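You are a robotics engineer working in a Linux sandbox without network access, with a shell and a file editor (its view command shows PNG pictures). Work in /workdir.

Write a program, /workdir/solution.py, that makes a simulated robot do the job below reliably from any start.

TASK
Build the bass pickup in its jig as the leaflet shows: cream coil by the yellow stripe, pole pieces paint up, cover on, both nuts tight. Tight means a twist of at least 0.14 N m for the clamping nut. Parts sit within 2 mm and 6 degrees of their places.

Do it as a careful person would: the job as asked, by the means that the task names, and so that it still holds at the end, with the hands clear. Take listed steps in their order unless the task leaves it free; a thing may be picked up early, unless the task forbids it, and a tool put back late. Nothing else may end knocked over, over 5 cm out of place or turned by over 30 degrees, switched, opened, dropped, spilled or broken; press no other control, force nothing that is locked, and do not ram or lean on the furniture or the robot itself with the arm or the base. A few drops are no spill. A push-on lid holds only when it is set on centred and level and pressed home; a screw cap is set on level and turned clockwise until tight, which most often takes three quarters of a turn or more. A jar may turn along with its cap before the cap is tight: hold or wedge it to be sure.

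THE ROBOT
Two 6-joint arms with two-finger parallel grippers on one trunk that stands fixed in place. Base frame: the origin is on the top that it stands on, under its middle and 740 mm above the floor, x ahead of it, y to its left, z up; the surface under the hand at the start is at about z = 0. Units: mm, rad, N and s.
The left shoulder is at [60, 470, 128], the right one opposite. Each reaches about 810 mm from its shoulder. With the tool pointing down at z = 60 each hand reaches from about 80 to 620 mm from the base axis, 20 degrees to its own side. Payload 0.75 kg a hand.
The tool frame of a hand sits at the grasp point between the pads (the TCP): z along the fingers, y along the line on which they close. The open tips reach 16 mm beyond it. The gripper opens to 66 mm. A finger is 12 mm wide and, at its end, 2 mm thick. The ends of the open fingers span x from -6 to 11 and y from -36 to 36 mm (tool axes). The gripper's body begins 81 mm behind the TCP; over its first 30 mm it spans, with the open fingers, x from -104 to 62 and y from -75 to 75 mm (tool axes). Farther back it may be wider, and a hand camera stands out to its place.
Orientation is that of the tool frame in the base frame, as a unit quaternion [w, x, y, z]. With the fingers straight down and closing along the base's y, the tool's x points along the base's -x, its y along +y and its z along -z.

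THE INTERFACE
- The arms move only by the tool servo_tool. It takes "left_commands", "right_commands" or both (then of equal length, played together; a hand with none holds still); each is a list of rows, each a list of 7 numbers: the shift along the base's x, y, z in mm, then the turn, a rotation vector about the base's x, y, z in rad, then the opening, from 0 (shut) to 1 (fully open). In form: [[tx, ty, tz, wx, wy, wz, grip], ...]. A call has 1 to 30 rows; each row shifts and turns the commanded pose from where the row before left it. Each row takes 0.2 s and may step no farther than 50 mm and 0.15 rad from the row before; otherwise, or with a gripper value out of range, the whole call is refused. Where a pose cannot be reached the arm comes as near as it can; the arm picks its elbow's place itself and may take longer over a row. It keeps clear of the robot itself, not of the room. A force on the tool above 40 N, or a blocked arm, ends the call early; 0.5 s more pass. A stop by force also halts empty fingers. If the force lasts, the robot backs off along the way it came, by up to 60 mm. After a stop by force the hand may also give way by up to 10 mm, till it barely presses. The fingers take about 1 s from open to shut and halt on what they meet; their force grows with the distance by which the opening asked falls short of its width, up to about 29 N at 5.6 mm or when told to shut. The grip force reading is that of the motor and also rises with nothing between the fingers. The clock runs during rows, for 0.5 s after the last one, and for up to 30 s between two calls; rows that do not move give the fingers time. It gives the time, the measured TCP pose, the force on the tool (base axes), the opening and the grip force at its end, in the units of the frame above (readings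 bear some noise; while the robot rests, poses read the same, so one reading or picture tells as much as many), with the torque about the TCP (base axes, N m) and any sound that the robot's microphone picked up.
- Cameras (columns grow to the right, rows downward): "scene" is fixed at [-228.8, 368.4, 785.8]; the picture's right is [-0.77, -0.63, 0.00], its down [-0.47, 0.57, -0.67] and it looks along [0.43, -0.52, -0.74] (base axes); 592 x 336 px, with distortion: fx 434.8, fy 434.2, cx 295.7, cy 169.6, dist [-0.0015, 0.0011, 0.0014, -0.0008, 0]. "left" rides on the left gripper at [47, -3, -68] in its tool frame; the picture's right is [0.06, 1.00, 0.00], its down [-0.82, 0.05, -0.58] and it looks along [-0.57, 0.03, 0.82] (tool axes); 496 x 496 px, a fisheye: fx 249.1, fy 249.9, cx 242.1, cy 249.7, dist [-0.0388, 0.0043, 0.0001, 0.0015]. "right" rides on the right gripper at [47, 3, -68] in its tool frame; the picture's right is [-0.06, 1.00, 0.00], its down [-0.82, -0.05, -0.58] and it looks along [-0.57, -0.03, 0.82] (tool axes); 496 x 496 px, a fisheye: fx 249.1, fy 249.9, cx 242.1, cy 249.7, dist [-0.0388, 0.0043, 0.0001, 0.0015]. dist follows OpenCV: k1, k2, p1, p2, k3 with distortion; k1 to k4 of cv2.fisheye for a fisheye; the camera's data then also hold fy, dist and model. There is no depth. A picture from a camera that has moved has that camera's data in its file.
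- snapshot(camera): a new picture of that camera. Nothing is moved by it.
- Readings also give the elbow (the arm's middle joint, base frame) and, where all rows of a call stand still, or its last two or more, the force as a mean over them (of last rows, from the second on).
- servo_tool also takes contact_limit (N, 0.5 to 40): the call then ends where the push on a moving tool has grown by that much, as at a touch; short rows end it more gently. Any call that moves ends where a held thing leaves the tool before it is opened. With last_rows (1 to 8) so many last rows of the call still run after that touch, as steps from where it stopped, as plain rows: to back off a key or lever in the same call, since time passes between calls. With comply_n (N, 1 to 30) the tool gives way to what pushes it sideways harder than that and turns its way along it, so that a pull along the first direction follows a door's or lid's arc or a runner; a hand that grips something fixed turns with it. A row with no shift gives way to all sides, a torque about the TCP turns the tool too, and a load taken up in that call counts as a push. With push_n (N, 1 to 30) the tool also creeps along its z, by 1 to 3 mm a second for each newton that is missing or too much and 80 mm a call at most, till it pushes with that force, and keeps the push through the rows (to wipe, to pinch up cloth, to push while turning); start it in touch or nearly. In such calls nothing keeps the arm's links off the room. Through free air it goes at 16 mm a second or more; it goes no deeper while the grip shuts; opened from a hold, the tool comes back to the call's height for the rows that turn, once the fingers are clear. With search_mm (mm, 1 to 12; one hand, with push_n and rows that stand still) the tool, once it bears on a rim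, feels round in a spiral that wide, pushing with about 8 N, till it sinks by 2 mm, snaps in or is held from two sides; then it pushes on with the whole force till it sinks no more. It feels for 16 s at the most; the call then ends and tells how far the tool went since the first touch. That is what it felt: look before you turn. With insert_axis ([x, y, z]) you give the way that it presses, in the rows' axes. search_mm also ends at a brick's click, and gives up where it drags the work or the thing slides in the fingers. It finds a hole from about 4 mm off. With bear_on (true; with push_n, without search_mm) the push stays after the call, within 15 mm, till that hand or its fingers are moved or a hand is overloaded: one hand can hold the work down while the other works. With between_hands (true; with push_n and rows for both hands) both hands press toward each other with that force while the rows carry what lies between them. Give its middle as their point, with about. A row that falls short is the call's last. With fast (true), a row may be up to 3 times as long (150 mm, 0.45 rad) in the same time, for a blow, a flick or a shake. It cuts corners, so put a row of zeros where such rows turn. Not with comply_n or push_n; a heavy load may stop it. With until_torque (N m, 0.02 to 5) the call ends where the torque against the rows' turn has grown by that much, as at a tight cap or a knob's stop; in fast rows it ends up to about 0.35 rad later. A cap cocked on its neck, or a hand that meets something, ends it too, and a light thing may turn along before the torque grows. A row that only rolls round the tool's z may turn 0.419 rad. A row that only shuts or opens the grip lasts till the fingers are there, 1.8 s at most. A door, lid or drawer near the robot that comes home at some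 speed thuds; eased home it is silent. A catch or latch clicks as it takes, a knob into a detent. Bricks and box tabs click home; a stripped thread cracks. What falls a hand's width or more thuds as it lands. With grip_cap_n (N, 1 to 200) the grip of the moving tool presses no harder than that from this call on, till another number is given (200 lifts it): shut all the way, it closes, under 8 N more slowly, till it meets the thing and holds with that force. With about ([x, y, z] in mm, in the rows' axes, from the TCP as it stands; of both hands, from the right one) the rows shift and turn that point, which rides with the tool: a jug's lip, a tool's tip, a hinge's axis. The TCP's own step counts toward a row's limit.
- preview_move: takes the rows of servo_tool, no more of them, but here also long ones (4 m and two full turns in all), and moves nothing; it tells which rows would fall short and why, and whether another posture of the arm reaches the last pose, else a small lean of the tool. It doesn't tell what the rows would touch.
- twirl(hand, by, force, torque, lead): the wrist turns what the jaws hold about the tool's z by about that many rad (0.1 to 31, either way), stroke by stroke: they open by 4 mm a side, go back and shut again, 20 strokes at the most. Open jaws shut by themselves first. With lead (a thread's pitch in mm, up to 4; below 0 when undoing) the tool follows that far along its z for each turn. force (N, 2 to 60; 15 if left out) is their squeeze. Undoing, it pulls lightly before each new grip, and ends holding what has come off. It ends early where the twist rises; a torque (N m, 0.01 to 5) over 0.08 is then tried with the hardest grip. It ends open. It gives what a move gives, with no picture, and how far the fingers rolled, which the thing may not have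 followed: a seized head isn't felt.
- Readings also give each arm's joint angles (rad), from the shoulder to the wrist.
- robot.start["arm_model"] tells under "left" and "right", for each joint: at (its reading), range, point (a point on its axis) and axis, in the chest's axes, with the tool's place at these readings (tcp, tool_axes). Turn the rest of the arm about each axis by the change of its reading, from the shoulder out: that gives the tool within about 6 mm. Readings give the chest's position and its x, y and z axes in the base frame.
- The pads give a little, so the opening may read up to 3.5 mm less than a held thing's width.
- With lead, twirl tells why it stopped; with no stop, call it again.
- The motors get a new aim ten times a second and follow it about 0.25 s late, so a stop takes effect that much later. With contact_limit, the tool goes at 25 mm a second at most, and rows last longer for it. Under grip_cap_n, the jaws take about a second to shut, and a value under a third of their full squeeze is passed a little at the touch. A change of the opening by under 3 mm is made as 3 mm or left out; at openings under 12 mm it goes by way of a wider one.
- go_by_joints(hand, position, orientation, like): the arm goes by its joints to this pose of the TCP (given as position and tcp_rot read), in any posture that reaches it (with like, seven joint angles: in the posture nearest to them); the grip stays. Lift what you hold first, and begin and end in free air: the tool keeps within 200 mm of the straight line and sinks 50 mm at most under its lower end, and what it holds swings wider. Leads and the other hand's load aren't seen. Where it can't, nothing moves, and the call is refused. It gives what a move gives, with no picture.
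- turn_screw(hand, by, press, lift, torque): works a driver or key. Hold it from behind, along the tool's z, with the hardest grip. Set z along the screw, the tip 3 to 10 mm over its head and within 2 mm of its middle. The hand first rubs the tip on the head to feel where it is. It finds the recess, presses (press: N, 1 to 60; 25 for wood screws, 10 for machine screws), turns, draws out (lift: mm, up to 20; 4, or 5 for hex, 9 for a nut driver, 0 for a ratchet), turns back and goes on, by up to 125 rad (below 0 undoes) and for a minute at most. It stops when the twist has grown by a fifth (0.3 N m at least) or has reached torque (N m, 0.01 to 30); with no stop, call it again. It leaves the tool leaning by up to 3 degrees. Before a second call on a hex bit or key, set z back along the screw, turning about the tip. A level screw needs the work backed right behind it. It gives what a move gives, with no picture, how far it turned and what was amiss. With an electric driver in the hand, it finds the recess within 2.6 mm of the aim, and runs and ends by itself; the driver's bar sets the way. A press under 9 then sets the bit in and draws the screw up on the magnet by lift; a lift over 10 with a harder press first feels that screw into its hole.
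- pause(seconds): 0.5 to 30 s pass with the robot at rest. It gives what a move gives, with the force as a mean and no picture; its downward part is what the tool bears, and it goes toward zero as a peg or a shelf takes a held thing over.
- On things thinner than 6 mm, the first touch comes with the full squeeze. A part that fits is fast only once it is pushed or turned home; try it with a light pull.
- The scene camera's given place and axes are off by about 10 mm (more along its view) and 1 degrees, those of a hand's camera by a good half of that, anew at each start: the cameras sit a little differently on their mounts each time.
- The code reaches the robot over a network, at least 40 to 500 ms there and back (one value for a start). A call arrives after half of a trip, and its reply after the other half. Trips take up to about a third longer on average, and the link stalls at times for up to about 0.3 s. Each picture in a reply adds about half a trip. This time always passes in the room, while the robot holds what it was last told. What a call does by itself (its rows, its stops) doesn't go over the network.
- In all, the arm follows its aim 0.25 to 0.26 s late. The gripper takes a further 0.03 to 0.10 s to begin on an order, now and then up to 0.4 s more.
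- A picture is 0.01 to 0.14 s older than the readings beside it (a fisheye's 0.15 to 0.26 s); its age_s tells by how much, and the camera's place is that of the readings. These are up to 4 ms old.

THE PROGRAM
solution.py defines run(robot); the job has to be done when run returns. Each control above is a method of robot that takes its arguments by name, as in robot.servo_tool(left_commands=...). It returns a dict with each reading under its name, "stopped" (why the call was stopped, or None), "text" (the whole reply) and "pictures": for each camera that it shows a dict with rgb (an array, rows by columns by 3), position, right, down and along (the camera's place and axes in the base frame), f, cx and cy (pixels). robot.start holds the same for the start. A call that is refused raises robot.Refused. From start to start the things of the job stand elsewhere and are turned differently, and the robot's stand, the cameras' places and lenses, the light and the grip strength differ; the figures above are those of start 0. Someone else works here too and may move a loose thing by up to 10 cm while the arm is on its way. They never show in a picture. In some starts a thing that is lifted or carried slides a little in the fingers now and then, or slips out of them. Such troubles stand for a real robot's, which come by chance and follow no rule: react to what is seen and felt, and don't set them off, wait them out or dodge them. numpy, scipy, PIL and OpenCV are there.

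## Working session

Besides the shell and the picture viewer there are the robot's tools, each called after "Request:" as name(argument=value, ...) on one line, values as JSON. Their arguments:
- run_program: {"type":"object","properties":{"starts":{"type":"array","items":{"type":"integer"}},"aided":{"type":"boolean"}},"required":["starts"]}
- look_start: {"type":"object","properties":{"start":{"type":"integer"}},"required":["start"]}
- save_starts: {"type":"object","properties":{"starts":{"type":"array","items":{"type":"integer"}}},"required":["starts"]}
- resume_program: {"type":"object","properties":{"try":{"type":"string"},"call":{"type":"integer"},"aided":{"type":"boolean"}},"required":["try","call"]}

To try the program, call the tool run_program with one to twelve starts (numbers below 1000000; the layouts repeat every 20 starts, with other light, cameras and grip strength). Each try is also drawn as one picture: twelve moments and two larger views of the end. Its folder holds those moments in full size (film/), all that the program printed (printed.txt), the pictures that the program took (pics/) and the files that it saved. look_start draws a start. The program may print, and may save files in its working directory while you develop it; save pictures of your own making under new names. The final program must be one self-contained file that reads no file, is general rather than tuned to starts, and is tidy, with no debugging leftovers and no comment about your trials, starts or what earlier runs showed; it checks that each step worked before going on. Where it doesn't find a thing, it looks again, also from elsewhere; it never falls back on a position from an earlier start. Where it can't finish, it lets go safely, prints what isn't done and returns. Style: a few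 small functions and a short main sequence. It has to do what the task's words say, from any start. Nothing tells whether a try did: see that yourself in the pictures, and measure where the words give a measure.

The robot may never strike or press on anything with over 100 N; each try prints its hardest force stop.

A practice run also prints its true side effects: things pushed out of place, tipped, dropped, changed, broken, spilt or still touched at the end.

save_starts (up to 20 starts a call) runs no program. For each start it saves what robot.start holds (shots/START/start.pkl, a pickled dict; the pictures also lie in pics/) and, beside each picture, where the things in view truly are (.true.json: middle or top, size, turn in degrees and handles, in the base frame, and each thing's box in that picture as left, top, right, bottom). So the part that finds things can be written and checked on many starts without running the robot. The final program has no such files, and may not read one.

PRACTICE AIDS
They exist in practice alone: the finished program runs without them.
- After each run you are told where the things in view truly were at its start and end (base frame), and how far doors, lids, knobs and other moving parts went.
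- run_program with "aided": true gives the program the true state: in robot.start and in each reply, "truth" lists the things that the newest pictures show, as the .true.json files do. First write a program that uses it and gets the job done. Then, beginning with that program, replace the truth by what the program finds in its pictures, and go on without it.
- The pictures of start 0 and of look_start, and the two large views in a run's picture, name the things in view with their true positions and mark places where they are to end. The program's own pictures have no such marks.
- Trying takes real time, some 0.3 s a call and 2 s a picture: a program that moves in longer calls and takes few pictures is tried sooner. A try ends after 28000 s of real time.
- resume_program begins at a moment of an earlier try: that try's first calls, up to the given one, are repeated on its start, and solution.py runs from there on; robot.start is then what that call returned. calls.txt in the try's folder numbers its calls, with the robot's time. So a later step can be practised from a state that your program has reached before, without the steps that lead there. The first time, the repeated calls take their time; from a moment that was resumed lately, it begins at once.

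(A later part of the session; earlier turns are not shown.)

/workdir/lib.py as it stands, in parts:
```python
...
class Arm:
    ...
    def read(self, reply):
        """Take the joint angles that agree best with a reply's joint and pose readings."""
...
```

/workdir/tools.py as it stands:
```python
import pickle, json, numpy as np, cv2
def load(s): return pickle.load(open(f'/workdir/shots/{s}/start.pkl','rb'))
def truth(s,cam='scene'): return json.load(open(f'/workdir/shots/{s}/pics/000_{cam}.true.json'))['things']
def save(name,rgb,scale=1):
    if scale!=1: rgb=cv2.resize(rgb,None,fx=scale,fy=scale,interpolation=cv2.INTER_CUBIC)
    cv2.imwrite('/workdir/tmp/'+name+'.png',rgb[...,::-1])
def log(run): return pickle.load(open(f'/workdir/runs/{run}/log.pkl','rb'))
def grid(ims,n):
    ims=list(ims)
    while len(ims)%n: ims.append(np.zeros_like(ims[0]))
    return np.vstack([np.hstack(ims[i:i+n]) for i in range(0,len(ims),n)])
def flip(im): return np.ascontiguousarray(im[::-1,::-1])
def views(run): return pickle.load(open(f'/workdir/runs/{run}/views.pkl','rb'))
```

Request:
run_program(starts=[76,77,78,79,80,81,82,83,84,85,86,87])

```text
start 76: the program ran to its end; ended at 1828 s after 1568 calls; force stops 0; side effects: none; picture: runs/090_start76/film.png
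truly, at the start (base frame, mm): pickup baseplate middle [233.0, 235.0, 18.0], turned -90.0 degrees; pickup coil middle [281.0, 128.0, 6.0], turned -6.0 degrees; pole piece middle [104.0, -157.0, 10.0], turned -21.0 degrees; pole piece middle [114.0, -198.0, 10.0], turned 154.0 degrees; pole piece middle [148.0, -142.0, 10.0], turned 43.0 degrees; pole piece middle [128.0, -239.0, 10.0], turned -136.0 degrees; pickup coil middle [318.0, 220.0, 6.0], turned -52.0 degrees; pole piece middle [170.0, -52.0, 10.0], turned 35.0 degrees; pole piece middle [196.0, -260.0, 10.0], turned 158.0 degrees; pole piece middle [165.0, -183.0, 10.0], turned -71.0 degrees; pole piece middle [179.0, -296.0, 5.0], turned 95.0 degrees; pickup cover middle [436.0, 222.0, 10.0], turned -70.0 degrees; clamping nut middle [309.0, -162.0, 11.0], turned -76.0 degrees; clamping nut middle [314.0, -257.0, 11.0], turned -64.0 degrees; leaflet middle [496.0, -113.0, 133.0], turned -82.0 degrees
truly, at the end (base frame, mm): pickup baseplate middle [263.0, 0.0, 32.0], turned -90.0 degrees; pickup coil middle [246.0, 0.0, 36.0], turned -90.0 degrees; pole piece middle [246.0, 28.0, 40.0], turned 12.0 degrees; pole piece middle [246.0, 9.0, 40.0], turned -168.0 degrees; pole piece middle [246.0, -10.0, 40.0], turned 79.0 degrees; pole piece middle [247.0, -29.0, 40.0], turned -137.0 degrees; pickup coil middle [280.0, 0.0, 36.0], turned -90.0 degrees; pole piece middle [279.0, -10.0, 40.0], turned 75.0 degrees; pole piece middle [280.0, 9.0, 40.0], turned -105.0 degrees; pole piece middle [280.0, -29.0, 40.0], turned -73.0 degrees; pole piece middle [280.0, 28.0, 40.0], turned -30.0 degrees; pickup cover middle [263.0, -1.0, 40.0], turned 90.0 degrees; clamping nut middle [263.0, 63.0, 48.0], turned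 -101.0 degrees; clamping nut middle [263.0, -63.0, 48.0], turned -64.0 degrees; leaflet middle [496.0, -113.0, 133.0], turned -82.0 degrees

start 77: the program ran to its end; ended at 1800 s after 1286 calls; force stops 0; side effects: none; picture: runs/090_start77/film.png
truly, at the start (base frame, mm): pickup baseplate middle [233.0, 185.0, 18.0], turned -90.0 degrees; pickup coil middle [318.0, 106.0, 6.0], turned -90.0 degrees; pole piece middle [159.0, -153.0, 10.0], turned 87.0 degrees; pole piece middle [84.0, -276.0, 10.0], turned -96.0 degrees; pole piece middle [185.0, -67.0, 10.0], turned -26.0 degrees; pole piece middle [167.0, -343.0, 10.0], turned -109.0 degrees; pickup coil middle [173.0, 350.0, 6.0], turned -43.0 degrees; pole piece middle [138.0, -217.0, 10.0], turned -44.0 degrees; pole piece middle [222.0, -330.0, 14.0], turned -90.0 degrees; pole piece middle [201.0, -173.0, 10.0], turned -146.0 degrees; pole piece middle [43.0, -207.0, 10.0], turned 61.0 degrees; pickup cover middle [411.0, 109.0, 10.0], turned 92.0 degrees; clamping nut middle [292.0, -167.0, 11.0], turned 29.0 degrees; clamping nut middle [354.0, -315.0, 11.0], turned 74.0 degrees; leaflet middle [595.0, -57.0, 133.0], turned -97.0 degrees
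truly, at the end (base frame, mm): pickup baseplate middle [263.0, -49.0, 32.0], turned -90.0 degrees; pickup coil middle [246.0, -50.0, 36.0], turned -90.0 degrees; pole piece middle [246.0, -78.0, 40.0], turned 105.0 degrees; pole piece middle [246.0, -40.0, 40.0], turned -75.0 degrees; pole piece middle [246.0, -59.0, 40.0], turned 15.0 degrees; pole piece middle [247.0, -21.0, 40.0], turned 105.0 degrees; pickup coil middle [279.0, -50.0, 36.0], turned 90.0 degrees; pole piece middle [279.0, -59.0, 40.0], turned 15.0 degrees; pole piece middle [279.0, -21.0, 40.0], turned -15.0 degrees; pole piece middle [280.0, -78.0, 40.0], turned -165.0 degrees; pole piece middle [279.0, -40.0, 40.0], turned 105.0 degrees; pickup cover middle [263.0, -51.0, 40.0], turned 90.0 degrees; clamping nut middle [263.0, 13.0, 48.0], turned -158.0 degrees; clamping nut middle [263.0, -113.0, 48.0], turned -36.0 degrees

start 78: the program ran to its end; ended at 2769 s after 1705 calls; force stops 0; side effects: none; picture: runs/090_start78/film.png
truly, at the start (base frame, mm): pickup baseplate middle [83.0, 235.0, 18.0], turned -90.0 degrees; pickup coil middle [208.0, 132.0, 6.0], turned 140.0 degrees; pole piece middle [-7.0, -145.0, 10.0], turned 33.0 degrees; pole piece middle [72.0, -250.0, 14.0], turned -90.0 degrees; pole piece middle [57.0, -140.0, 10.0], turned -86.0 degrees; pole piece middle [275.0, -179.0, 10.0], turned -154.0 degrees; pickup coil middle [170.0, 357.0, 6.0], turned 95.0 degrees; pole piece middle [104.0, -145.0, 5.0], turned -169.0 degrees; pole piece middle [-4.0, -344.0, 10.0], turned -124.0 degrees; pole piece middle [30.0, -127.0, 10.0], turned -89.0 degrees; pole piece middle [-68.0, -267.0, 10.0], turned -85.0 degrees; pickup cover middle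 [341.0, 244.0, 10.0], turned -135.0 degrees; clamping nut middle [275.0, -132.0, 11.0], turned 50.0 degrees; clamping nut middle [217.0, -267.0, 11.0], turned 177.0 degrees; leaflet middle [440.0, -74.0, 133.0], turned -96.0 degrees
truly, at the end (base frame, mm): pickup baseplate middle [113.0, 0.0, 32.0], turned -90.0 degrees; pole piece middle [97.0, -10.0, 40.0], turned 17.0 degrees; pole piece middle [96.0, 9.0, 40.0], turned -152.0 degrees; pole piece middle [97.0, -29.0, 40.0], turned -146.0 degrees; pole piece middle [96.0, 28.0, 40.0], turned 46.0 degrees; pole piece middle [130.0, 28.0, 40.0], turned 164.0 degrees; pole piece middle [129.0, -10.0, 40.0], turned 131.0 degrees; pole piece middle [130.0, -29.0, 40.0], turned 18.0 degrees; pole piece middle [129.0, 9.0, 40.0], turned -78.0 degrees; pickup cover middle [113.0, -1.0, 40.0], turned 90.0 degrees; clamping nut middle [113.0, 63.0, 48.0], turned -101.0 degrees; clamping nut middle [113.0, -63.0, 48.0], turned 179.0 degrees; leaflet middle [440.0, -74.0, 133.0], turned -96.0 degrees

start 79: the program ran to its end; ended at 2291 s after 1139 calls; force stops 0; side effects: none; picture: runs/090_start79/film.png
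truly, at the start (base frame, mm): pickup baseplate middle [283.0, 235.0, 18.0], turned -90.0 degrees; pickup coil middle [322.0, 141.0, 6.0], turned -175.0 degrees; pole piece middle [118.0, -61.0, 10.0], turned -114.0 degrees; pole piece middle [245.0, -282.0, 10.0], turned 17.0 degrees; pole piece middle [304.0, -220.0, 14.0], turned -90.0 degrees; pole piece middle [430.0, -214.0, 10.0], turned 26.0 degrees; pickup coil middle [418.0, 361.0, 6.0], turned 31.0 degrees; pole piece middle [245.0, -195.0, 10.0], turned -114.0 degrees; pole piece middle [133.0, -331.0, 10.0], turned -139.0 degrees; pole piece middle [147.0, -67.0, 10.0], turned 22.0 degrees; pole piece middle [247.0, -235.0, 10.0], turned 49.0 degrees; pickup cover middle [474.0, 260.0, 10.0], turned -17.0 degrees; clamping nut middle [407.0, -107.0, 11.0], turned -57.0 degrees; clamping nut middle [292.0, -394.0, 11.0], turned -78.0 degrees; leaflet middle [624.0, -78.0, 133.0], turned -100.0 degrees
truly, at the end (base frame, mm): pickup baseplate middle [313.0, 0.0, 32.0], turned -90.0 degrees; pickup coil middle [296.0, 0.0, 36.0], turned -90.0 degrees; pole piece middle [296.0, -10.0, 40.0], turned 147.0 degrees; pole piece middle [296.0, 28.0, 40.0], turned -75.0 degrees; pole piece middle [296.0, 9.0, 40.0], turned 161.0 degrees; pole piece middle [296.0, -29.0, 40.0], turned -72.0 degrees; pickup coil middle [329.0, 0.0, 36.0], turned 90.0 degrees; pole piece middle [329.0, -10.0, 40.0], turned 15.0 degrees; pole piece middle [329.0, 9.0, 40.0], turned 75.0 degrees; pole piece middle [329.0, -29.0, 40.0], turned -99.0 degrees; pole piece middle [329.0, 28.0, 40.0], turned 162.0 degrees; pickup cover middle [313.0, -1.0, 40.0], turned -90.0 degrees; clamping nut middle [313.0, 63.0, 48.0], turned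 178.0 degrees; clamping nut middle [313.0, -63.0, 48.0], turned -63.0 degrees

start 80: the program ran to its end; ended at 2087 s after 1158 calls; force stops 0; side effects: none; picture: runs/090_start80/film.png
truly, at the start (base frame, mm): pickup baseplate middle [233.0, 185.0, 18.0], turned -90.0 degrees; pickup coil middle [416.0, 22.0, 6.0], turned 140.0 degrees; pole piece middle [73.0, -230.0, 10.0], turned -43.0 degrees; pole piece middle [144.0, -315.0, 10.0], turned 14.0 degrees; pole piece middle [153.0, -176.0, 10.0], turned 116.0 degrees; pole piece middle [191.0, -347.0, 10.0], turned -127.0 degrees; pickup coil middle [317.0, 140.0, 6.0], turned 90.0 degrees; pole piece middle [173.0, -229.0, 10.0], turned 5.0 degrees; pole piece middle [222.0, -330.0, 14.0], turned -90.0 degrees; pole piece middle [205.0, -193.0, 10.0], turned 113.0 degrees; pole piece middle [114.0, -221.0, 10.0], turned 143.0 degrees; pickup cover middle [426.0, 152.0, 10.0], turned -117.0 degrees; clamping nut middle [379.0, -98.0, 11.0], turned -174.0 degrees; clamping nut middle [330.0, -231.0, 11.0], turned 122.0 degrees; leaflet middle [602.0, -106.0, 133.0], turned -90.0 degrees
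truly, at the end (base frame, mm): pickup baseplate middle [263.0, -50.0, 32.0], turned -90.0 degrees; pickup coil middle [247.0, -50.0, 36.0], turned 90.0 degrees; pole piece middle [247.0, -60.0, 40.0], turned 11.0 degrees; pole piece middle [247.0, -22.0, 40.0], turned -147.0 degrees; pole piece middle [247.0, -79.0, 40.0], turned 107.0 degrees; pole piece middle [247.0, -41.0, 40.0], turned -38.0 degrees; pickup coil middle [280.0, -50.0, 36.0], turned -90.0 degrees; pole piece middle [280.0, -60.0, 40.0], turned 65.0 degrees; pole piece middle [280.0, -22.0, 40.0], turned -29.0 degrees; pole piece middle [280.0, -79.0, 40.0], turned 108.0 degrees; pole piece middle [280.0, -41.0, 40.0], turned -168.0 degrees; pickup cover middle [263.0, -51.0, 40.0], turned -90.0 degrees; clamping nut middle [263.0, 13.0, 48.0], turned 99.0 degrees; clamping nut middle [263.0, -113.0, 48.0], turned 146.0 degrees

start 81: the program ran to its end; ended at 1792 s after 1259 calls; force stops 0; side effects: none; picture: runs/090_start81/film.png
truly, at the start (base frame, mm): pickup baseplate middle [233.0, 185.0, 18.0], turned -90.0 degrees; pickup coil middle [315.0, 151.0, 6.0], turned 119.0 degrees; pole piece middle [125.0, -104.0, 10.0], turned -19.0 degrees; pole piece middle [76.0, -249.0, 10.0], turned 90.0 degrees; pole piece middle [109.0, -248.0, 10.0], turned 130.0 degrees; pole piece middle [254.0, -330.0, 14.0], turned -90.0 degrees; pickup coil middle [252.0, 338.0, 6.0], turned 152.0 degrees; pole piece middle [82.0, -173.0, 10.0], turned 87.0 degrees; pole piece middle [222.0, -330.0, 14.0], turned -90.0 degrees; pole piece middle [416.0, -167.0, 10.0], turned -14.0 degrees; pole piece middle [172.0, -212.0, 10.0], turned 78.0 degrees; pickup cover middle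 [402.0, 151.0, 10.0], turned -81.0 degrees; clamping nut middle [381.0, -65.0, 11.0], turned 66.0 degrees; clamping nut middle [314.0, -234.0, 11.0], turned -64.0 degrees; leaflet middle [590.0, 4.0, 133.0], turned -97.0 degrees
truly, at the end (base frame, mm): pickup baseplate middle [263.0, -50.0, 32.0], turned 90.0 degrees; pickup coil middle [247.0, -50.0, 36.0], turned -90.0 degrees; pole piece middle [247.0, -60.0, 40.0], turned 29.0 degrees; pole piece middle [247.0, -22.0, 40.0], turned 121.0 degrees; pole piece middle [247.0, -79.0, 40.0], turned 109.0 degrees; pole piece middle [247.0, -41.0, 40.0], turned -18.0 degrees; pickup coil middle [280.0, -50.0, 36.0], turned -90.0 degrees; pole piece middle [280.0, -60.0, 40.0], turned 145.0 degrees; pole piece middle [279.0, -22.0, 40.0], turned -41.0 degrees; pole piece middle [280.0, -41.0, 40.0], turned -19.0 degrees; pole piece middle [280.0, -79.0, 40.0], turned 74.0 degrees; pickup cover middle [263.0, -51.0, 40.0], turned -90.0 degrees; clamping nut middle [263.0, -113.0, 48.0], turned -61.0 degrees; clamping nut middle [263.0, 13.0, 48.0], turned -28.0 degrees
Mishap on trying to fit a cover: the cover is no longer where it was

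start 82: the program ran to its end; ended at 2027 s after 1176 calls; force stops 0; side effects: none; picture: runs/090_start82/film.png
truly, at the start (base frame, mm): pickup baseplate middle [133.0, 235.0, 18.0], turned -90.0 degrees; pickup coil middle [199.0, 164.0, 6.0], turned 75.0 degrees; pole piece middle [35.0, -76.0, 10.0], turned -86.0 degrees; pole piece middle [52.0, -145.0, 10.0], turned 166.0 degrees; pole piece middle [64.0, -103.0, 10.0], turned -132.0 degrees; pole piece middle [190.0, -291.0, 10.0], turned 159.0 degrees; pickup coil middle [371.0, 310.0, 6.0], turned -79.0 degrees; pole piece middle [25.0, -145.0, 10.0], turned 7.0 degrees; pole piece middle [101.0, -330.0, 10.0], turned -108.0 degrees; pole piece middle [277.0, -50.0, 10.0], turned 15.0 degrees; pole piece middle [16.0, -204.0, 10.0], turned -149.0 degrees; pickup cover middle [293.0, 170.0, 10.0], turned -63.0 degrees; clamping nut middle [337.0, -83.0, 11.0], turned 99.0 degrees; clamping nut middle [363.0, -287.0, 11.0], turned -49.0 degrees; leaflet middle [487.0, 4.0, 133.0], turned -87.0 degrees
truly, at the end (base frame, mm): pickup baseplate middle [163.0, 1.0, 32.0], turned -90.0 degrees; pickup coil middle [146.0, 0.0, 36.0], turned 90.0 degrees; pole piece middle [146.0, 29.0, 40.0], turned -105.0 degrees; pole piece middle [146.0, -28.0, 40.0], turned -165.0 degrees; pole piece middle [146.0, 10.0, 40.0], turned 15.0 degrees; pole piece middle [146.0, -9.0, 40.0], turned -135.0 degrees; pickup coil middle [179.0, 0.0, 36.0], turned 90.0 degrees; pole piece middle [179.0, 10.0, 40.0], turned 75.0 degrees; pole piece middle [179.0, 29.0, 40.0], turned 105.0 degrees; pole piece middle [179.0, -28.0, 40.0], turned 15.0 degrees; pole piece middle [179.0, -9.0, 40.0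], turned -105.0 degrees; pickup cover middle [162.0, -1.0, 40.0], turned -90.0 degrees; clamping nut middle [163.0, 63.0, 48.0], turned 119.0 degrees; clamping nut middle [163.0, -63.0, 48.0], turned -19.0 degrees

start 83: the program ran to its end; ended at 2412 s after 1671 calls; force stops 1, the hardest at 41 N; side effects: none; picture: runs/090_start83/film.png
truly, at the start (base frame, mm): pickup baseplate middle [83.0, 185.0, 18.0], turned -90.0 degrees; pickup coil middle [259.0, -26.0, 6.0], turned 172.0 degrees; pole piece middle [130.0, -327.0, 10.0], turned 170.0 degrees; pole piece middle [252.0, -236.0, 10.0], turned -160.0 degrees; pole piece middle [206.0, -301.0, 10.0], turned 89.0 degrees; pickup coil middle [190.0, 282.0, 6.0], turned -95.0 degrees; pole piece middle [171.0, -371.0, 10.0], turned 43.0 degrees; pole piece middle [149.0, -288.0, 10.0], turned 139.0 degrees; pickup cover middle [238.0, 104.0, 10.0], turned -96.0 degrees; clamping nut middle [183.0, -215.0, 11.0], turned -65.0 degrees; clamping nut middle [295.0, -272.0, 11.0], turned -86.0 degrees; leaflet middle [437.0, -117.0, 133.0], turned -89.0 degrees
truly, at the end (base frame, mm): pickup baseplate middle [113.0, -49.0, 32.0], turned -90.0 degrees; pickup coil middle [97.0, -49.0, 36.0], turned -90.0 degrees; pole piece middle [96.0, -78.0, 40.0], turned -106.0 degrees; pole piece middle [97.0, -21.0, 40.0], turned 135.0 degrees; pole piece middle [97.0, -59.0, 40.0], turned -165.0 degrees; pole piece middle [97.0, -40.0, 40.0], turned 135.0 degrees; pickup coil middle [130.0, -50.0, 36.0], turned -90.0 degrees; pole piece middle [130.0, -21.0, 40.0], turned -75.0 degrees; pole piece middle [130.0, -60.0, 40.0], turned 74.0 degrees; pole piece middle [129.0, -79.0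, 40.0], turned 165.0 degrees; pole piece middle [130.0, -41.0, 40.0], turned 135.0 degrees; pickup cover middle [113.0, -51.0, 40.0], turned -90.0 degrees; clamping nut middle [113.0, -113.0, 48.0], turned -168.0 degrees; clamping nut middle [113.0, 13.0, 48.0], turned 95.0 degrees; leaflet middle [437.0, -117.0, 133.0], turned -89.0 degrees
Mishap on trying to fit a blue pole: no blue part is in sight
Mishap on trying to fit a nut: stopped in row 5 (right hand): the force on the tool passed its limit at 41 N (the readings are from after the stop); the commanded pose is now the measured one
Mishap on trying to fit a nut: the nut is no longer where it was

start 84: the program ran to its end; ended at 1885 s after 1083 calls; force stops 0; side effects: none; picture: runs/090_start84/film.png
truly, at the start (base frame, mm): pickup baseplate middle [283.0, 235.0, 18.0], turned -90.0 degrees; pickup coil middle [353.0, 139.0, 6.0], turned 3.0 degrees; pole piece middle [173.0, -217.0, 10.0], turned 56.0 degrees; pole piece middle [161.0, -257.0, 10.0], turned -20.0 degrees; pole piece middle [245.0, -256.0, 10.0], turned 78.0 degrees; pole piece middle [304.0, -280.0, 14.0], turned -90.0 degrees; pickup coil middle [374.0, 355.0, 6.0], turned -120.0 degrees; pole piece middle [327.0, -144.0, 10.0], turned -153.0 degrees; pole piece middle [187.0, -182.0, 10.0], turned -105.0 degrees; pole piece middle [213.0, -101.0, 10.0], turned -8.0 degrees; pole piece middle [304.0, -250.0, 14.0], turned -90.0 degrees; pickup cover middle [476.0, 210.0, 10.0], turned -97.0 degrees; clamping nut middle [467.0, -148.0, 11.0], turned -49.0 degrees; clamping nut middle [392.0, -337.0, 11.0], turned -81.0 degrees; leaflet middle [633.0, -102.0, 133.0], turned -97.0 degrees
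truly, at the end (base frame, mm): pickup baseplate middle [313.0, 0.0, 32.0], turned -90.0 degrees; pickup coil middle [296.0, 0.0, 36.0], turned 90.0 degrees; pole piece middle [296.0, -10.0, 40.0], turned -66.0 degrees; pole piece middle [297.0, -29.0, 40.0], turned -47.0 degrees; pole piece middle [296.0, 28.0, 40.0], turned -12.0 degrees; pole piece middle [297.0, 9.0, 40.0], turned 166.0 degrees; pickup coil middle [329.0, 0.0, 36.0], turned -90.0 degrees; pole piece middle [329.0, -29.0, 40.0], turned 131.0 degrees; pole piece middle [329.0, -10.0, 40.0], turned 139.0 degrees; pole piece middle [329.0, 9.0, 40.0], turned -133.0 degrees; pole piece middle [329.0, 28.0, 40.0], turned 166.0 degrees; pickup cover middle [312.0, -1.0, 40.0], turned -90.0 degrees; clamping nut middle [313.0, 63.0, 48.0], turned 138.0 degrees; clamping nut middle [313.0, -63.0, 48.0], turned -82.0 degrees
Mishap on trying to fit a black coil: stopped in row 5 (left hand): the held thing left the tool; the commanded pose is now the measured one

start 85: the program ran to its end; ended at 1772 s after 1314 calls; force stops 0; side effects: none; picture: runs/090_start85/film.png
truly, at the start (base frame, mm): pickup baseplate middle [133.0, 185.0, 18.0], turned -90.0 degrees; pickup coil middle [205.0, 159.0, 6.0], turned -94.0 degrees; pole piece middle [17.0, -177.0, 10.0], turned -53.0 degrees; pole piece middle [122.0, -300.0, 14.0], turned -90.0 degrees; pole piece middle [143.0, -191.0, 10.0], turned 70.0 degrees; pole piece middle [-31.0, -200.0, 10.0], turned -80.0 degrees; pickup coil middle [149.0, 324.0, 6.0], turned -25.0 degrees; pole piece middle [43.0, -129.0, 10.0], turned 0.0 degrees; pole piece middle [61.0, -239.0, 10.0], turned 71.0 degrees; pole piece middle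 [43.0, -93.0, 10.0], turned 171.0 degrees; pole piece middle [203.0, -241.0, 10.0], turned 143.0 degrees; pickup cover middle [323.0, 186.0, 10.0], turned -121.0 degrees; clamping nut middle [233.0, -141.0, 11.0], turned 89.0 degrees; clamping nut middle [219.0, -199.0, 11.0], turned 130.0 degrees; leaflet middle [421.0, -170.0, 133.0], turned -81.0 degrees
truly, at the end (base frame, mm): pickup baseplate middle [163.0, -49.0, 32.0], turned -90.0 degrees; pickup coil middle [147.0, -49.0, 36.0], turned -90.0 degrees; pole piece middle [147.0, -59.0, 40.0], turned -15.0 degrees; pole piece middle [147.0, -21.0, 40.0], turned -45.0 degrees; pole piece middle [146.0, -78.0, 40.0], turned 75.0 degrees; pole piece middle [147.0, -40.0, 40.0], turned -45.0 degrees; pickup coil middle [179.0, -50.0, 36.0], turned 90.0 degrees; pole piece middle [180.0, -40.0, 40.0], turned 75.0 degrees; pole piece middle [180.0, -59.0, 40.0], turned 105.0 degrees; pole piece middle [180.0, -21.0, 40.0], turned -45.0 degrees; pole piece middle [179.0, -78.0, 40.0], turned 165.0 degrees; pickup cover middle [163.0, -51.0, 40.0], turned -90.0 degrees; clamping nut middle [163.0, -113.0, 48.0], turned -75.0 degrees; clamping nut middle [163.0, 13.0, 48.0], turned -144.0 degrees; leaflet middle [421.0, -170.0, 133.0], turned -81.0 degrees

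start 86: the program ran to its end; ended at 1721 s after 1297 calls; force stops 0; side effects: none; picture: runs/090_start86/film.png
truly, at the start (base frame, mm): pickup baseplate middle [233.0, 185.0, 18.0], turned -90.0 degrees; pickup coil middle [280.0, 81.0, 6.0], turned 173.0 degrees; pole piece middle [297.0, -226.0, 5.0], turned 93.0 degrees; pole piece middle [108.0, -327.0, 10.0], turned -88.0 degrees; pole piece middle [166.0, -201.0, 10.0], turned -10.0 degrees; pole piece middle [222.0, -300.0, 14.0], turned 134.0 degrees; pickup coil middle [268.0, 339.0, 6.0], turned 155.0 degrees; pole piece middle [346.0, -77.0, 10.0], turned -162.0 degrees; pole piece middle [77.0, -249.0, 10.0], turned -102.0 degrees; pole piece middle [180.0, -158.0, 10.0], turned 106.0 degrees; pole piece middle [254.0, -300.0, 14.0], turned -90.0 degrees; pickup cover middle [376.0, 272.0, 10.0], turned 79.0 degrees; clamping nut middle [433.0, -166.0, 15.0], turned -109.0 degrees; clamping nut middle [403.0, -268.0, 11.0], turned -140.0 degrees; leaflet middle [590.0, -115.0, 133.0], turned -81.0 degrees
truly, at the end (base frame, mm): pickup baseplate middle [263.0, -50.0, 32.0], turned -90.0 degrees; pickup coil middle [246.0, -50.0, 36.0], turned -90.0 degrees; pole piece middle [246.0, -22.0, 40.0], turned 44.0 degrees; pole piece middle [246.0, -41.0, 40.0], turned 109.0 degrees; pole piece middle [246.0, -79.0, 40.0], turned -19.0 degrees; pole piece middle [246.0, -60.0, 40.0], turned -162.0 degrees; pickup coil middle [279.0, -50.0, 36.0], turned -90.0 degrees; pole piece middle [279.0, -79.0, 40.0], turned -161.0 degrees; pole piece middle [280.0, -22.0, 40.0], turned -70.0 degrees; pole piece middle [279.0, -60.0, 40.0], turned 153.0 degrees; pole piece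 middle [279.0, -41.0, 40.0], turned 2.0 degrees; pickup cover middle [263.0, -51.0, 40.0], turned 90.0 degrees; clamping nut middle [263.0, -113.0, 48.0], turned 152.0 degrees; clamping nut middle [263.0, 13.0, 48.0], turned 35.0 degrees

start 87: the program ran to its end; ended at 2153 s after 1169 calls; force stops 0; side effects: none; picture: runs/090_start87/film.png
truly, at the start (base frame, mm): pickup baseplate middle [283.0, 235.0, 18.0], turned -90.0 degrees; pickup coil middle [381.0, 165.0, 6.0], turned 162.0 degrees; pole piece middle [362.0, -178.0, 10.0], turned -61.0 degrees; pole piece middle [272.0, -250.0, 14.0], turned -90.0 degrees; pole piece middle [304.0, -220.0, 14.0], turned -90.0 degrees; pole piece middle [365.0, -352.0, 10.0], turned -14.0 degrees; pickup coil middle [436.0, 353.0, 6.0], turned 170.0 degrees; pole piece middle [342.0, -125.0, 10.0], turned -4.0 degrees; pole piece middle [272.0, -280.0, 14.0], turned -90.0 degrees; pole piece middle [304.0, -190.0, 14.0], turned -90.0 degrees; pole piece middle [304.0, -250.0, 14.0], turned -90.0 degrees; pickup cover middle [487.0, 208.0, 10.0], turned -94.0 degrees; clamping nut middle [395.0, -126.0, 11.0], turned 42.0 degrees; clamping nut middle [462.0, -223.0, 11.0], turned -155.0 degrees; leaflet middle [649.0, -71.0, 133.0], turned -87.0 degrees
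truly, at the end (base frame, mm): pickup baseplate middle [313.0, 0.0, 32.0], turned -90.0 degrees; pickup coil middle [296.0, 0.0, 36.0], turned 90.0 degrees; pole piece middle [296.0, -10.0, 40.0], turned 0.0 degrees; pole piece middle [296.0, 9.0, 40.0], turned 161.0 degrees; pole piece middle [296.0, 28.0, 40.0], turned 163.0 degrees; pole piece middle [296.0, -29.0, 40.0], turned -45.0 degrees; pickup coil middle [329.0, 0.0, 36.0], turned -90.0 degrees; pole piece middle [328.0, -29.0, 40.0], turned -107.0 degrees; pole piece middle [329.0, 28.0, 40.0], turned 177.0 degrees; pole piece middle [329.0, -10.0, 40.0], turned 158.0 degrees; pole piece middle [328.0, 9.0, 40.0], turned 169.0 degrees; pickup cover middle [313.0, -1.0, 40.0], turned -90.0 degrees; clamping nut middle [313.0, -63.0, 48.0], turned 82.0 degrees; clamping nut middle [313.0, 63.0, 48.0], turned -55.0 degrees
```

View /workdir/runs/090_start83/film.png

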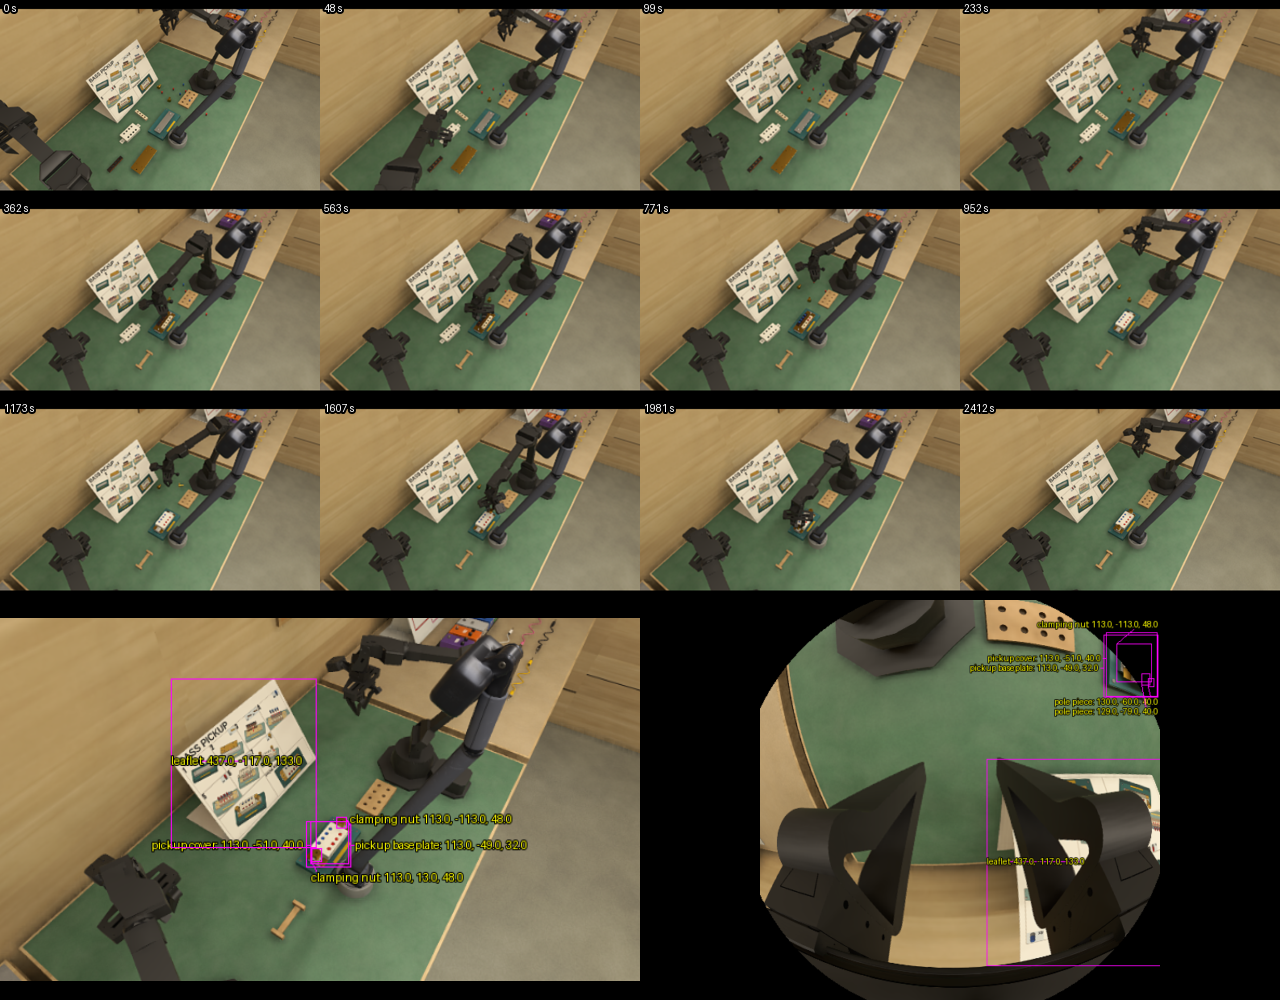

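```bash
cd /workdir; ls runs/090_start83 | head; grep -n -i "force on the tool\|stopped" runs/090_start83/calls.txt | cut -c1-260 | head -20; sed -n 1,3p runs/090_start83/calls.txt | cut -c1-250
```

```text
calls.txt
film
film.png
pics
printed.txt
solution.py
1 0.8 s go_by_joints
2 3.5 s servo_tool
3 4.4 s go_by_joints
```

```bash
cd /workdir && ls runs/090_start83/pics | grep png | wc -l; ls runs/090_start83/pics | head -5; cat show.py; python - <<'E'
import json,glob,re
calls=[l.split() for l in open('runs/090_start83/calls.txt')]
print([ (c[0],c[1]) for c in calls if c[3]=='go_by_joints' and float(c[1])>900])
fs=sorted(glob.glob('runs/090_start83/pics/*.json'))
print(fs[-1], open(fs[-1]).read()[:600])
E
```

```text
166
000_left.json
000_left.png
000_right.json
000_right.png
000_scene.json
import sys
from harness import *
from tools import save,grid,flip
from off import overlay
class R: start=None; Refused=Exception
def bench(path='016_start0/ck_explored.pkl'):
    b=restore(R,path)
    for a in b.arms: a.load=None
    return b
def logof(run):
    f=open(f'/workdir/runs/{run}/log.pkl','rb'); L=[]
    while f.peek(1): e=pickle.load(f); L+=e if isinstance(e,list) else [e]
    return L
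if __name__=='__main__':
    L=logof(sys.argv[1]); idx=[int(i) for i in sys.argv[2].split(',')]; ims=[]
    for i in idx:
        im=flip(L[i]['pic']['rgb']); cv2.putText(im,f"{i} {L[i]['tag']}",(4,16),0,.55,(255,255,0),1,cv2.LINE_AA); ims.append(im)
    save('s',grid(ims,min(3,len(ims))))
def crop(v,rgb,P,extra=None,r=45,sc=5):
    c=v.project(apply(inv(v.camera),[P]))[0]
    M=np.array([[-sc,0,(c[0]+r)*sc],[0,-sc,(c[1]+r)*sc]],float)
    im=cv2.warpAffine(rgb,M,(2*r*sc,2*r*sc),flags=cv2.INTER_CUBIC)
    if extra is not None and len(extra):
        for p in v.project(apply(inv(v.camera),extra)): cv2.circle(im,tuple(np.int32((M@[*p,1])*16).tolist()),22,(255,0,255),-1,cv2.LINE_AA,4)
    return im
def shown(v,shape,T):
    eye=apply(inv(T),v.camera[:3,3]); P,_=shape.edges(eye); return apply(T,P[~shape.hides(eye,P)])
def gam(im,g=.6): return (255*(im/255.)**g).astype(np.uint8)
[('869', '953.2'), ('893', '997.0'), ('917', '1036.7'), ('934', '1057.8'), ('948', '1078.5'), ('978', '1123.9'), ('997', '1165.8'), ('1005', '1178.7'), ('1019', '1199.1'), ('1058', '1246.3'), ('1084', '1301.0'), ('1123', '1363.6'), ('1144', '1400.4'), ('1179', '1460.2'), ('1268', '1664.7'), ('1289', '1699.7'), ('1326', '1761.0'), ('1353', '1799.4'), ('1390', '1860.7'), ('1504', '2101.2'), ('1617', '2302.2'), ('1643', '2371.1')]
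runs/090_start83/pics/997_right.json {"position": [186.0, -315.0, 196.8], "right": [-0.7472, 0.6643, 0.017], "down": [0.5378, 0.5894, 0.6028], "along": [0.3905, 0.4596, -0.7977], "f": 249.1, "cx": 242.1, "cy": 249.7, "fy": 249.9, "dist": [-0.0388, 0.0043, 0.0001, 0.0015], "model": "fisheye", "age_s": 0.181}
```

```bash
cd /workdir && python - <<'E'
import json,glob,re,os
calls={int(l.split()[0]):l.split() for l in open('runs/090_start83/calls.txt')}
ns=sorted((int(os.path.basename(f).split('_')[0]),f) for f in glob.glob('runs/090_start83/pics/*.json'))
for n,f in ns:
    if 865<n<1130:
        d=json.load(open(f)); print(n,calls[n][1],os.path.basename(f),d['position'],d['along'])
print([(n,calls[n][1],calls[n][3][:4]) for n in range(930,1000)])
E
```

```text
927 1048.1 927_right.json [130.3, -208.2, 154.9] [0.551, -0.1419, -0.8224]
931 1053.7 931_right.json [153.8, -264.3, 153.6] [0.2598, 0.5374, -0.8022]
935 1058.0 935_right.json [212.5, -250.3, 154.0] [-0.4566, 0.3731, -0.8076]
939 1065.5 939_right.json [209.3, -189.8, 156.1] [-0.4199, -0.3666, -0.8303]
952 1088.4 952_right.json [192.4, -244.9, 149.2] [-0.2156, 0.5582, -0.8012]
955 1093.1 955_right.json [193.0, -246.3, 112.9] [-0.2261, 0.5497, -0.8041]
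967 1111.8 967_right.json [234.3, -287.7, 156.6] [0.2838, -0.4883, -0.8253]
981 1128.3 981_right.json [179.5, -292.6, 153.0] [0.5426, 0.2387, -0.8053]
994 1143.2 994_right.json [176.9, -255.2, 199.2] [0.5028, -0.2701, -0.8212]
997 1165.8 997_right.json [186.0, -315.0, 196.8] [0.3905, 0.4596, -0.7977]
1000 1173.2 1000_right.json [246.5, -316.7, 197.4] [-0.3461, 0.4817, -0.8051]
1003 1175.8 1003_right.json [258.8, -257.4, 199.0] [-0.4966, -0.2403, -0.8341]
1008 1182.8 1008_right.json [61.0, -109.3, 149.4] [0.5664, 0.0015, -0.8241]
1011 1187.7 1011_right.json [83.6, -150.6, 148.4] [0.2993, 0.5093, -0.8069]
1014 1192.4 1014_right.json [87.3, -69.6, 150.9] [0.2633, -0.4841, -0.8345]
1039 1225.1 1039_right.json [167.0, -262.8, 155.9] [0.4998, -0.2717, -0.8224]
1043 1228.0 1043_right.json [176.5, -322.5, 154.3] [0.3844, 0.4598, -0.8005]
1047 1234.0 1047_right.json [236.9, -323.1, 154.5] [-0.3536, 0.4746, -0.806]
1051 1236.7 1051_right.json [247.7, -263.1, 156.6] [-0.495, -0.2491, -0.8324]
1059 1246.6 1059_right.json [181.7, -290.2, 149.0] [0.5427, 0.2326, -0.8071]
1067 1260.8 1067_right.json [179.4, -254.1, 198.8] [0.4968, -0.2781, -0.8221]
1070 1263.6 1070_right.json [188.2, -314.6, 196.4] [0.3985, 0.4527, -0.7976]
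1073 1270.5 1073_right.json [248.7, -316.6, 197.1] [-0.3419, 0.484, -0.8055]
1076 1273.3 1076_right.json [261.0, -257.8, 198.9] [-0.5, -0.2381, -0.8327]
1081 1283.5 1081_right.json [61.5, -109.5, 149.2] [0.5676, 0.0038, -0.8233]
1084 1301.0 1084_right.json [84.2, -151.5, 149.9] [0.2974, 0.5125, -0.8056]
1087 1303.6 1087_right.json [86.7, -70.0, 152.6] [0.2645, -0.4815, -0.8356]
1121 1357.2 1121_right.json [141.0, -310.9, 166.2] [0.4787, -0.3037, -0.8238]
1127 1368.4 1127_right.json [135.0, -393.1, 152.1] [0.4427, 0.4043, -0.8004]
[(930, '1052.5', 'serv'), (931, '1053.7', 'serv'), (932, '1054.7', 'serv'), (933, '1056.8', 'serv'), (934, '1057.8', 'go_b'), (935, '1058.0', 'prev'), (936, '1060.7', 'serv'), (937, '1062.0', 'serv'), (938, '1062.1', 'snap'), (939, '1065.5', 'serv'), (940, '1066.8', 'serv'), (941, '1067.0', 'snap'), (942, '1070.4', 'serv'), (943, '1071.7', 'serv'), (944, '1071.9', 'snap'), (945, '1075.1', 'serv'), (946, '1076.3', 'serv'), (947, '1076.5', 'snap'), (948, '1078.5', 'go_b'), (949, '1085.3', 'serv'), (950, '1087.0', 'serv'), (951, '1088.3', 'serv'), (952, '1088.4', 'snap'), (953, '1091.7', 'serv'), (954, '1092.9', 'serv'), (955, '1093.1', 'snap'), (956, '1098.0', 'serv'), (957, '1099.2', 'serv'), (958, '1099.4', 'snap'), (959, '1099.8', 'prev'), (960, '1099.9', 'prev'), (961, '1105.4', 'prev'), (962, '1110.0', 'prev'), (963, '1110.2', 'prev'), (964, '1110.5', 'prev'), (965, '1110.7', 'prev'), (966, '1111.5', 'prev'), (967, '1111.8', 'prev'), (968, '1112.0', 'prev'), (969, '1112.2', 'prev'), (970, '1113.7', 'prev'), (971, '1114.0', 'prev'), (972, '1114.2', 'prev'), (973, '1116.3', 'prev'), (974, '1116.5', 'prev'), (975, '1116.7', 'prev'), (976, '1117.5', 'prev'), (977, '1117.7', 'prev'), (978, '1123.9', 'go_b'), (979, '1124.2', 'prev'), (980, '1127.0',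 'serv'), (981, '1128.3', 'serv'), (982, '1128.5', 'snap'), (983, '1128.8', 'prev'), (984, '1132.0', 'serv'), (985, '1133.3', 'serv'), (986, '1133.5', 'snap'), (987, '1133.8', 'prev'), (988, '1136.9', 'serv'), (989, '1138.1', 'serv'), (990, '1138.3', 'snap'), (991, '1138.6', 'prev'), (992, '1141.7', 'serv'), (993, '1143.0', 'serv'), (994, '1143.2', 'snap'), (995, '1145.0', 'prev'), (996, '1160.4', 'prev'), (997, '1165.8', 'go_b'), (998, '1166.0', 'prev'), (999, '1172.1', 'serv')]
```

```bash
cd /workdir && python - <<'E'
import json,glob,re,os
calls=[l.split() for l in open('runs/090_start83/calls.txt')]
snaps=[c for c in calls if c[3].startswith('snap')]
ns=sorted((int(os.path.basename(f).split('_')[0]),f) for f in glob.glob('runs/090_start83/pics/*.json'))[3:]
print(len(snaps),len(ns))
for c,(n,f) in zip(snaps,ns):
    if 865<n<1130:
        d=json.load(open(f)); print(n,c[0],c[1],d['position'],d['along'])
print([(c[0],c[1],c[3][:4]) for c in calls[998:1075]])
E
```

```text
163 163
927 873 957.6 [130.3, -208.2, 154.9] [0.551, -0.1419, -0.8224]
931 877 962.6 [153.8, -264.3, 153.6] [0.2598, 0.5374, -0.8022]
935 881 967.6 [212.5, -250.3, 154.0] [-0.4566, 0.3731, -0.8076]
939 885 972.5 [209.3, -189.8, 156.1] [-0.4199, -0.3666, -0.8303]
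952 897 1002.8 [192.4, -244.9, 149.2] [-0.2156, 0.5582, -0.8012]
955 900 1006.5 [193.0, -246.3, 112.9] [-0.2261, 0.5497, -0.8041]
967 912 1029.0 [234.3, -287.7, 156.6] [0.2838, -0.4883, -0.8253]
981 926 1046.1 [179.5, -292.6, 153.0] [0.5426, 0.2387, -0.8053]
994 938 1062.1 [176.9, -255.2, 199.2] [0.5028, -0.2701, -0.8212]
997 941 1067.0 [186.0, -315.0, 196.8] [0.3905, 0.4596, -0.7977]
1000 944 1071.9 [246.5, -316.7, 197.4] [-0.3461, 0.4817, -0.8051]
1003 947 1076.5 [258.8, -257.4, 199.0] [-0.4966, -0.2403, -0.8341]
1008 952 1088.4 [61.0, -109.3, 149.4] [0.5664, 0.0015, -0.8241]
1011 955 1093.1 [83.6, -150.6, 148.4] [0.2993, 0.5093, -0.8069]
1014 958 1099.4 [87.3, -69.6, 150.9] [0.2633, -0.4841, -0.8345]
1039 982 1128.5 [167.0, -262.8, 155.9] [0.4998, -0.2717, -0.8224]
1043 986 1133.5 [176.5, -322.5, 154.3] [0.3844, 0.4598, -0.8005]
1047 990 1138.3 [236.9, -323.1, 154.5] [-0.3536, 0.4746, -0.806]
1051 994 1143.2 [247.7, -263.1, 156.6] [-0.495, -0.2491, -0.8324]
1059 1001 1173.4 [181.7, -290.2, 149.0] [0.5427, 0.2326, -0.8071]
1067 1009 1183.0 [179.4, -254.1, 198.8] [0.4968, -0.2781, -0.8221]
1070 1012 1187.9 [188.2, -314.6, 196.4] [0.3985, 0.4527, -0.7976]
1073 1015 1192.6 [248.7, -316.6, 197.1] [-0.3419, 0.484, -0.8055]
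1076 1018 1197.2 [261.0, -257.8, 198.9] [-0.5, -0.2381, -0.8327]
1081 1023 1209.1 [61.5, -109.5, 149.2] [0.5676, 0.0038, -0.8233]
1084 1026 1213.7 [84.2, -151.5, 149.9] [0.2974, 0.5125, -0.8056]
1087 1029 1219.6 [86.7, -70.0, 152.6] [0.2645, -0.4815, -0.8356]
1121 1062 1251.1 [141.0, -310.9, 166.2] [0.4787, -0.3037, -0.8238]
1127 1068 1261.0 [135.0, -393.1, 152.1] [0.4427, 0.4043, -0.8004]
[('999', '1172.1', 'serv'), ('1000', '1173.2', 'serv'), ('1001', '1173.4', 'snap'), ('1002', '1174.7', 'serv'), ('1003', '1175.8', 'serv'), ('1004', '1177.7', 'serv'), ('1005', '1178.7', 'go_b'), ('1006', '1178.9', 'prev'), ('1007', '1181.6', 'serv'), ('1008', '1182.8', 'serv'), ('1009', '1183.0', 'snap'), ('1010', '1186.4', 'serv'), ('1011', '1187.7', 'serv'), ('1012', '1187.9', 'snap'), ('1013', '1191.1', 'serv'), ('1014', '1192.4', 'serv'), ('1015', '1192.6', 'snap'), ('1016', '1195.8', 'serv'), ('1017', '1197.0', 'serv'), ('1018', '1197.2', 'snap'), ('1019', '1199.1', 'go_b'), ('1020', '1206.0', 'serv'), ('1021', '1207.7', 'serv'), ('1022', '1209.0', 'serv'), ('1023', '1209.1', 'snap'), ('1024', '1212.3', 'serv'), ('1025', '1213.6', 'serv'), ('1026', '1213.7', 'snap'), ('1027', '1218.2', 'serv'), ('1028', '1219.5', 'serv'), ('1029', '1219.6', 'snap'), ('1030', '1220.0', 'prev'), ('1031', '1220.2', 'prev'), ('1032', '1221.0', 'prev'), ('1033', '1221.3', 'prev'), ('1034', '1221.5', 'prev'), ('1035', '1222.0', 'prev'), ('1036', '1223.7', 'prev'), ('1037', '1224.6', 'prev'), ('1038', '1224.9', 'prev'), ('1039', '1225.1', 'prev'), ('1040', '1225.9', 'prev'), ('1041', '1226.4', 'prev'), ('1042', '1226.7', 'prev'), ('1043', '1228.0', 'prev'), ('1044', '1228.2', 'prev'), ('1045', '1233.3', 'prev'), ('1046', '1233.5', 'prev'), ('1047', '1234.0', 'prev'), ('1048', '1235.0', 'prev'), ('1049',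 '1235.6', 'prev'), ('1050', '1236.1', 'prev'), ('1051', '1236.7', 'prev'), ('1052', '1237.4', 'prev'), ('1053', '1238.7', 'prev'), ('1054', '1239.3', 'prev'), ('1055', '1239.8', 'prev'), ('1056', '1240.0', 'prev'), ('1057', '1240.2', 'prev'), ('1058', '1246.3', 'go_b'), ('1059', '1246.6', 'prev'), ('1060', '1249.7', 'serv'), ('1061', '1250.9', 'serv'), ('1062', '1251.1', 'snap'), ('1063', '1251.5', 'prev'), ('1064', '1253.8', 'serv'), ('1065', '1257.3', 'serv'), ('1066', '1259.5', 'serv'), ('1067', '1260.8', 'serv'), ('1068', '1261.0', 'snap'), ('1069', '1261.3', 'prev'), ('1070', '1263.6', 'serv'), ('1071', '1267.1', 'serv'), ('1072', '1269.2', 'serv'), ('1073', '1270.5', 'serv'), ('1074', '1270.6', 'snap'), ('1075', '1271.0', 'prev')]
```

```bash
cd /workdir && sed -n 893,940p runs/090_start83/calls.txt | tr '\n' ';'; python - <<'E'
import cv2,numpy as np
ims=[]
for n in (955,967,981,994,1039,1059):
    im=cv2.imread(f'runs/090_start83/pics/{n}_right.png')[::-1,::-1].copy()
    im=(255*(im/255.)**.7).astype(np.uint8)
    cv2.putText(im,str(n),(4,18),0,.6,(0,255,255),1); ims.append(im)
cv2.imwrite('tmp/s.png',np.vstack([np.hstack(ims[:3]),np.hstack(ims[3:])]))
E
```

```text
893 997.0 s go_by_joints;894 997.3 s preview_move;895 1001.5 s servo_tool;896 1002.6 s servo_tool;897 1002.8 s snapshot;898 1004.6 s servo_tool;899 1006.3 s servo_tool;900 1006.5 s snapshot;901 1008.3 s servo_tool;902 1010.0 s servo_tool;903 1011.7 s servo_tool;904 1013.4 s servo_tool;905 1014.7 s servo_tool;906 1015.7 s servo_tool;907 1016.0 s preview_move;908 1017.7 s servo_tool;909 1024.5 s servo_tool;910 1027.6 s servo_tool;911 1028.8 s servo_tool;912 1029.0 s snapshot;913 1031.0 s servo_tool;914 1032.6 s servo_tool;915 1034.3 s servo_tool;916 1035.8 s servo_tool;917 1036.7 s go_by_joints;918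 1036.9 s preview_move;919 1037.1 s preview_move;920 1037.3 s preview_move;921 1037.5 s preview_move;922 1037.9 s preview_move;923 1039.5 s servo_tool;924 1044.8 s servo_tool;925 1045.9 s servo_tool;926 1046.1 s snapshot;927 1048.1 s servo_tool;928 1049.6 s servo_tool;929 1051.3 s servo_tool;930 1052.5 s servo_tool;931 1053.7 s servo_tool;932 1054.7 s servo_tool;933 1056.8 s servo_tool;934 1057.8 s go_by_joints;935 1058.0 s preview_move;936 1060.7 s servo_tool;937 1062.0 s servo_tool;938 1062.1 s snapshot;939 1065.5 s servo_tool;940 1066.8 s servo_tool;
```

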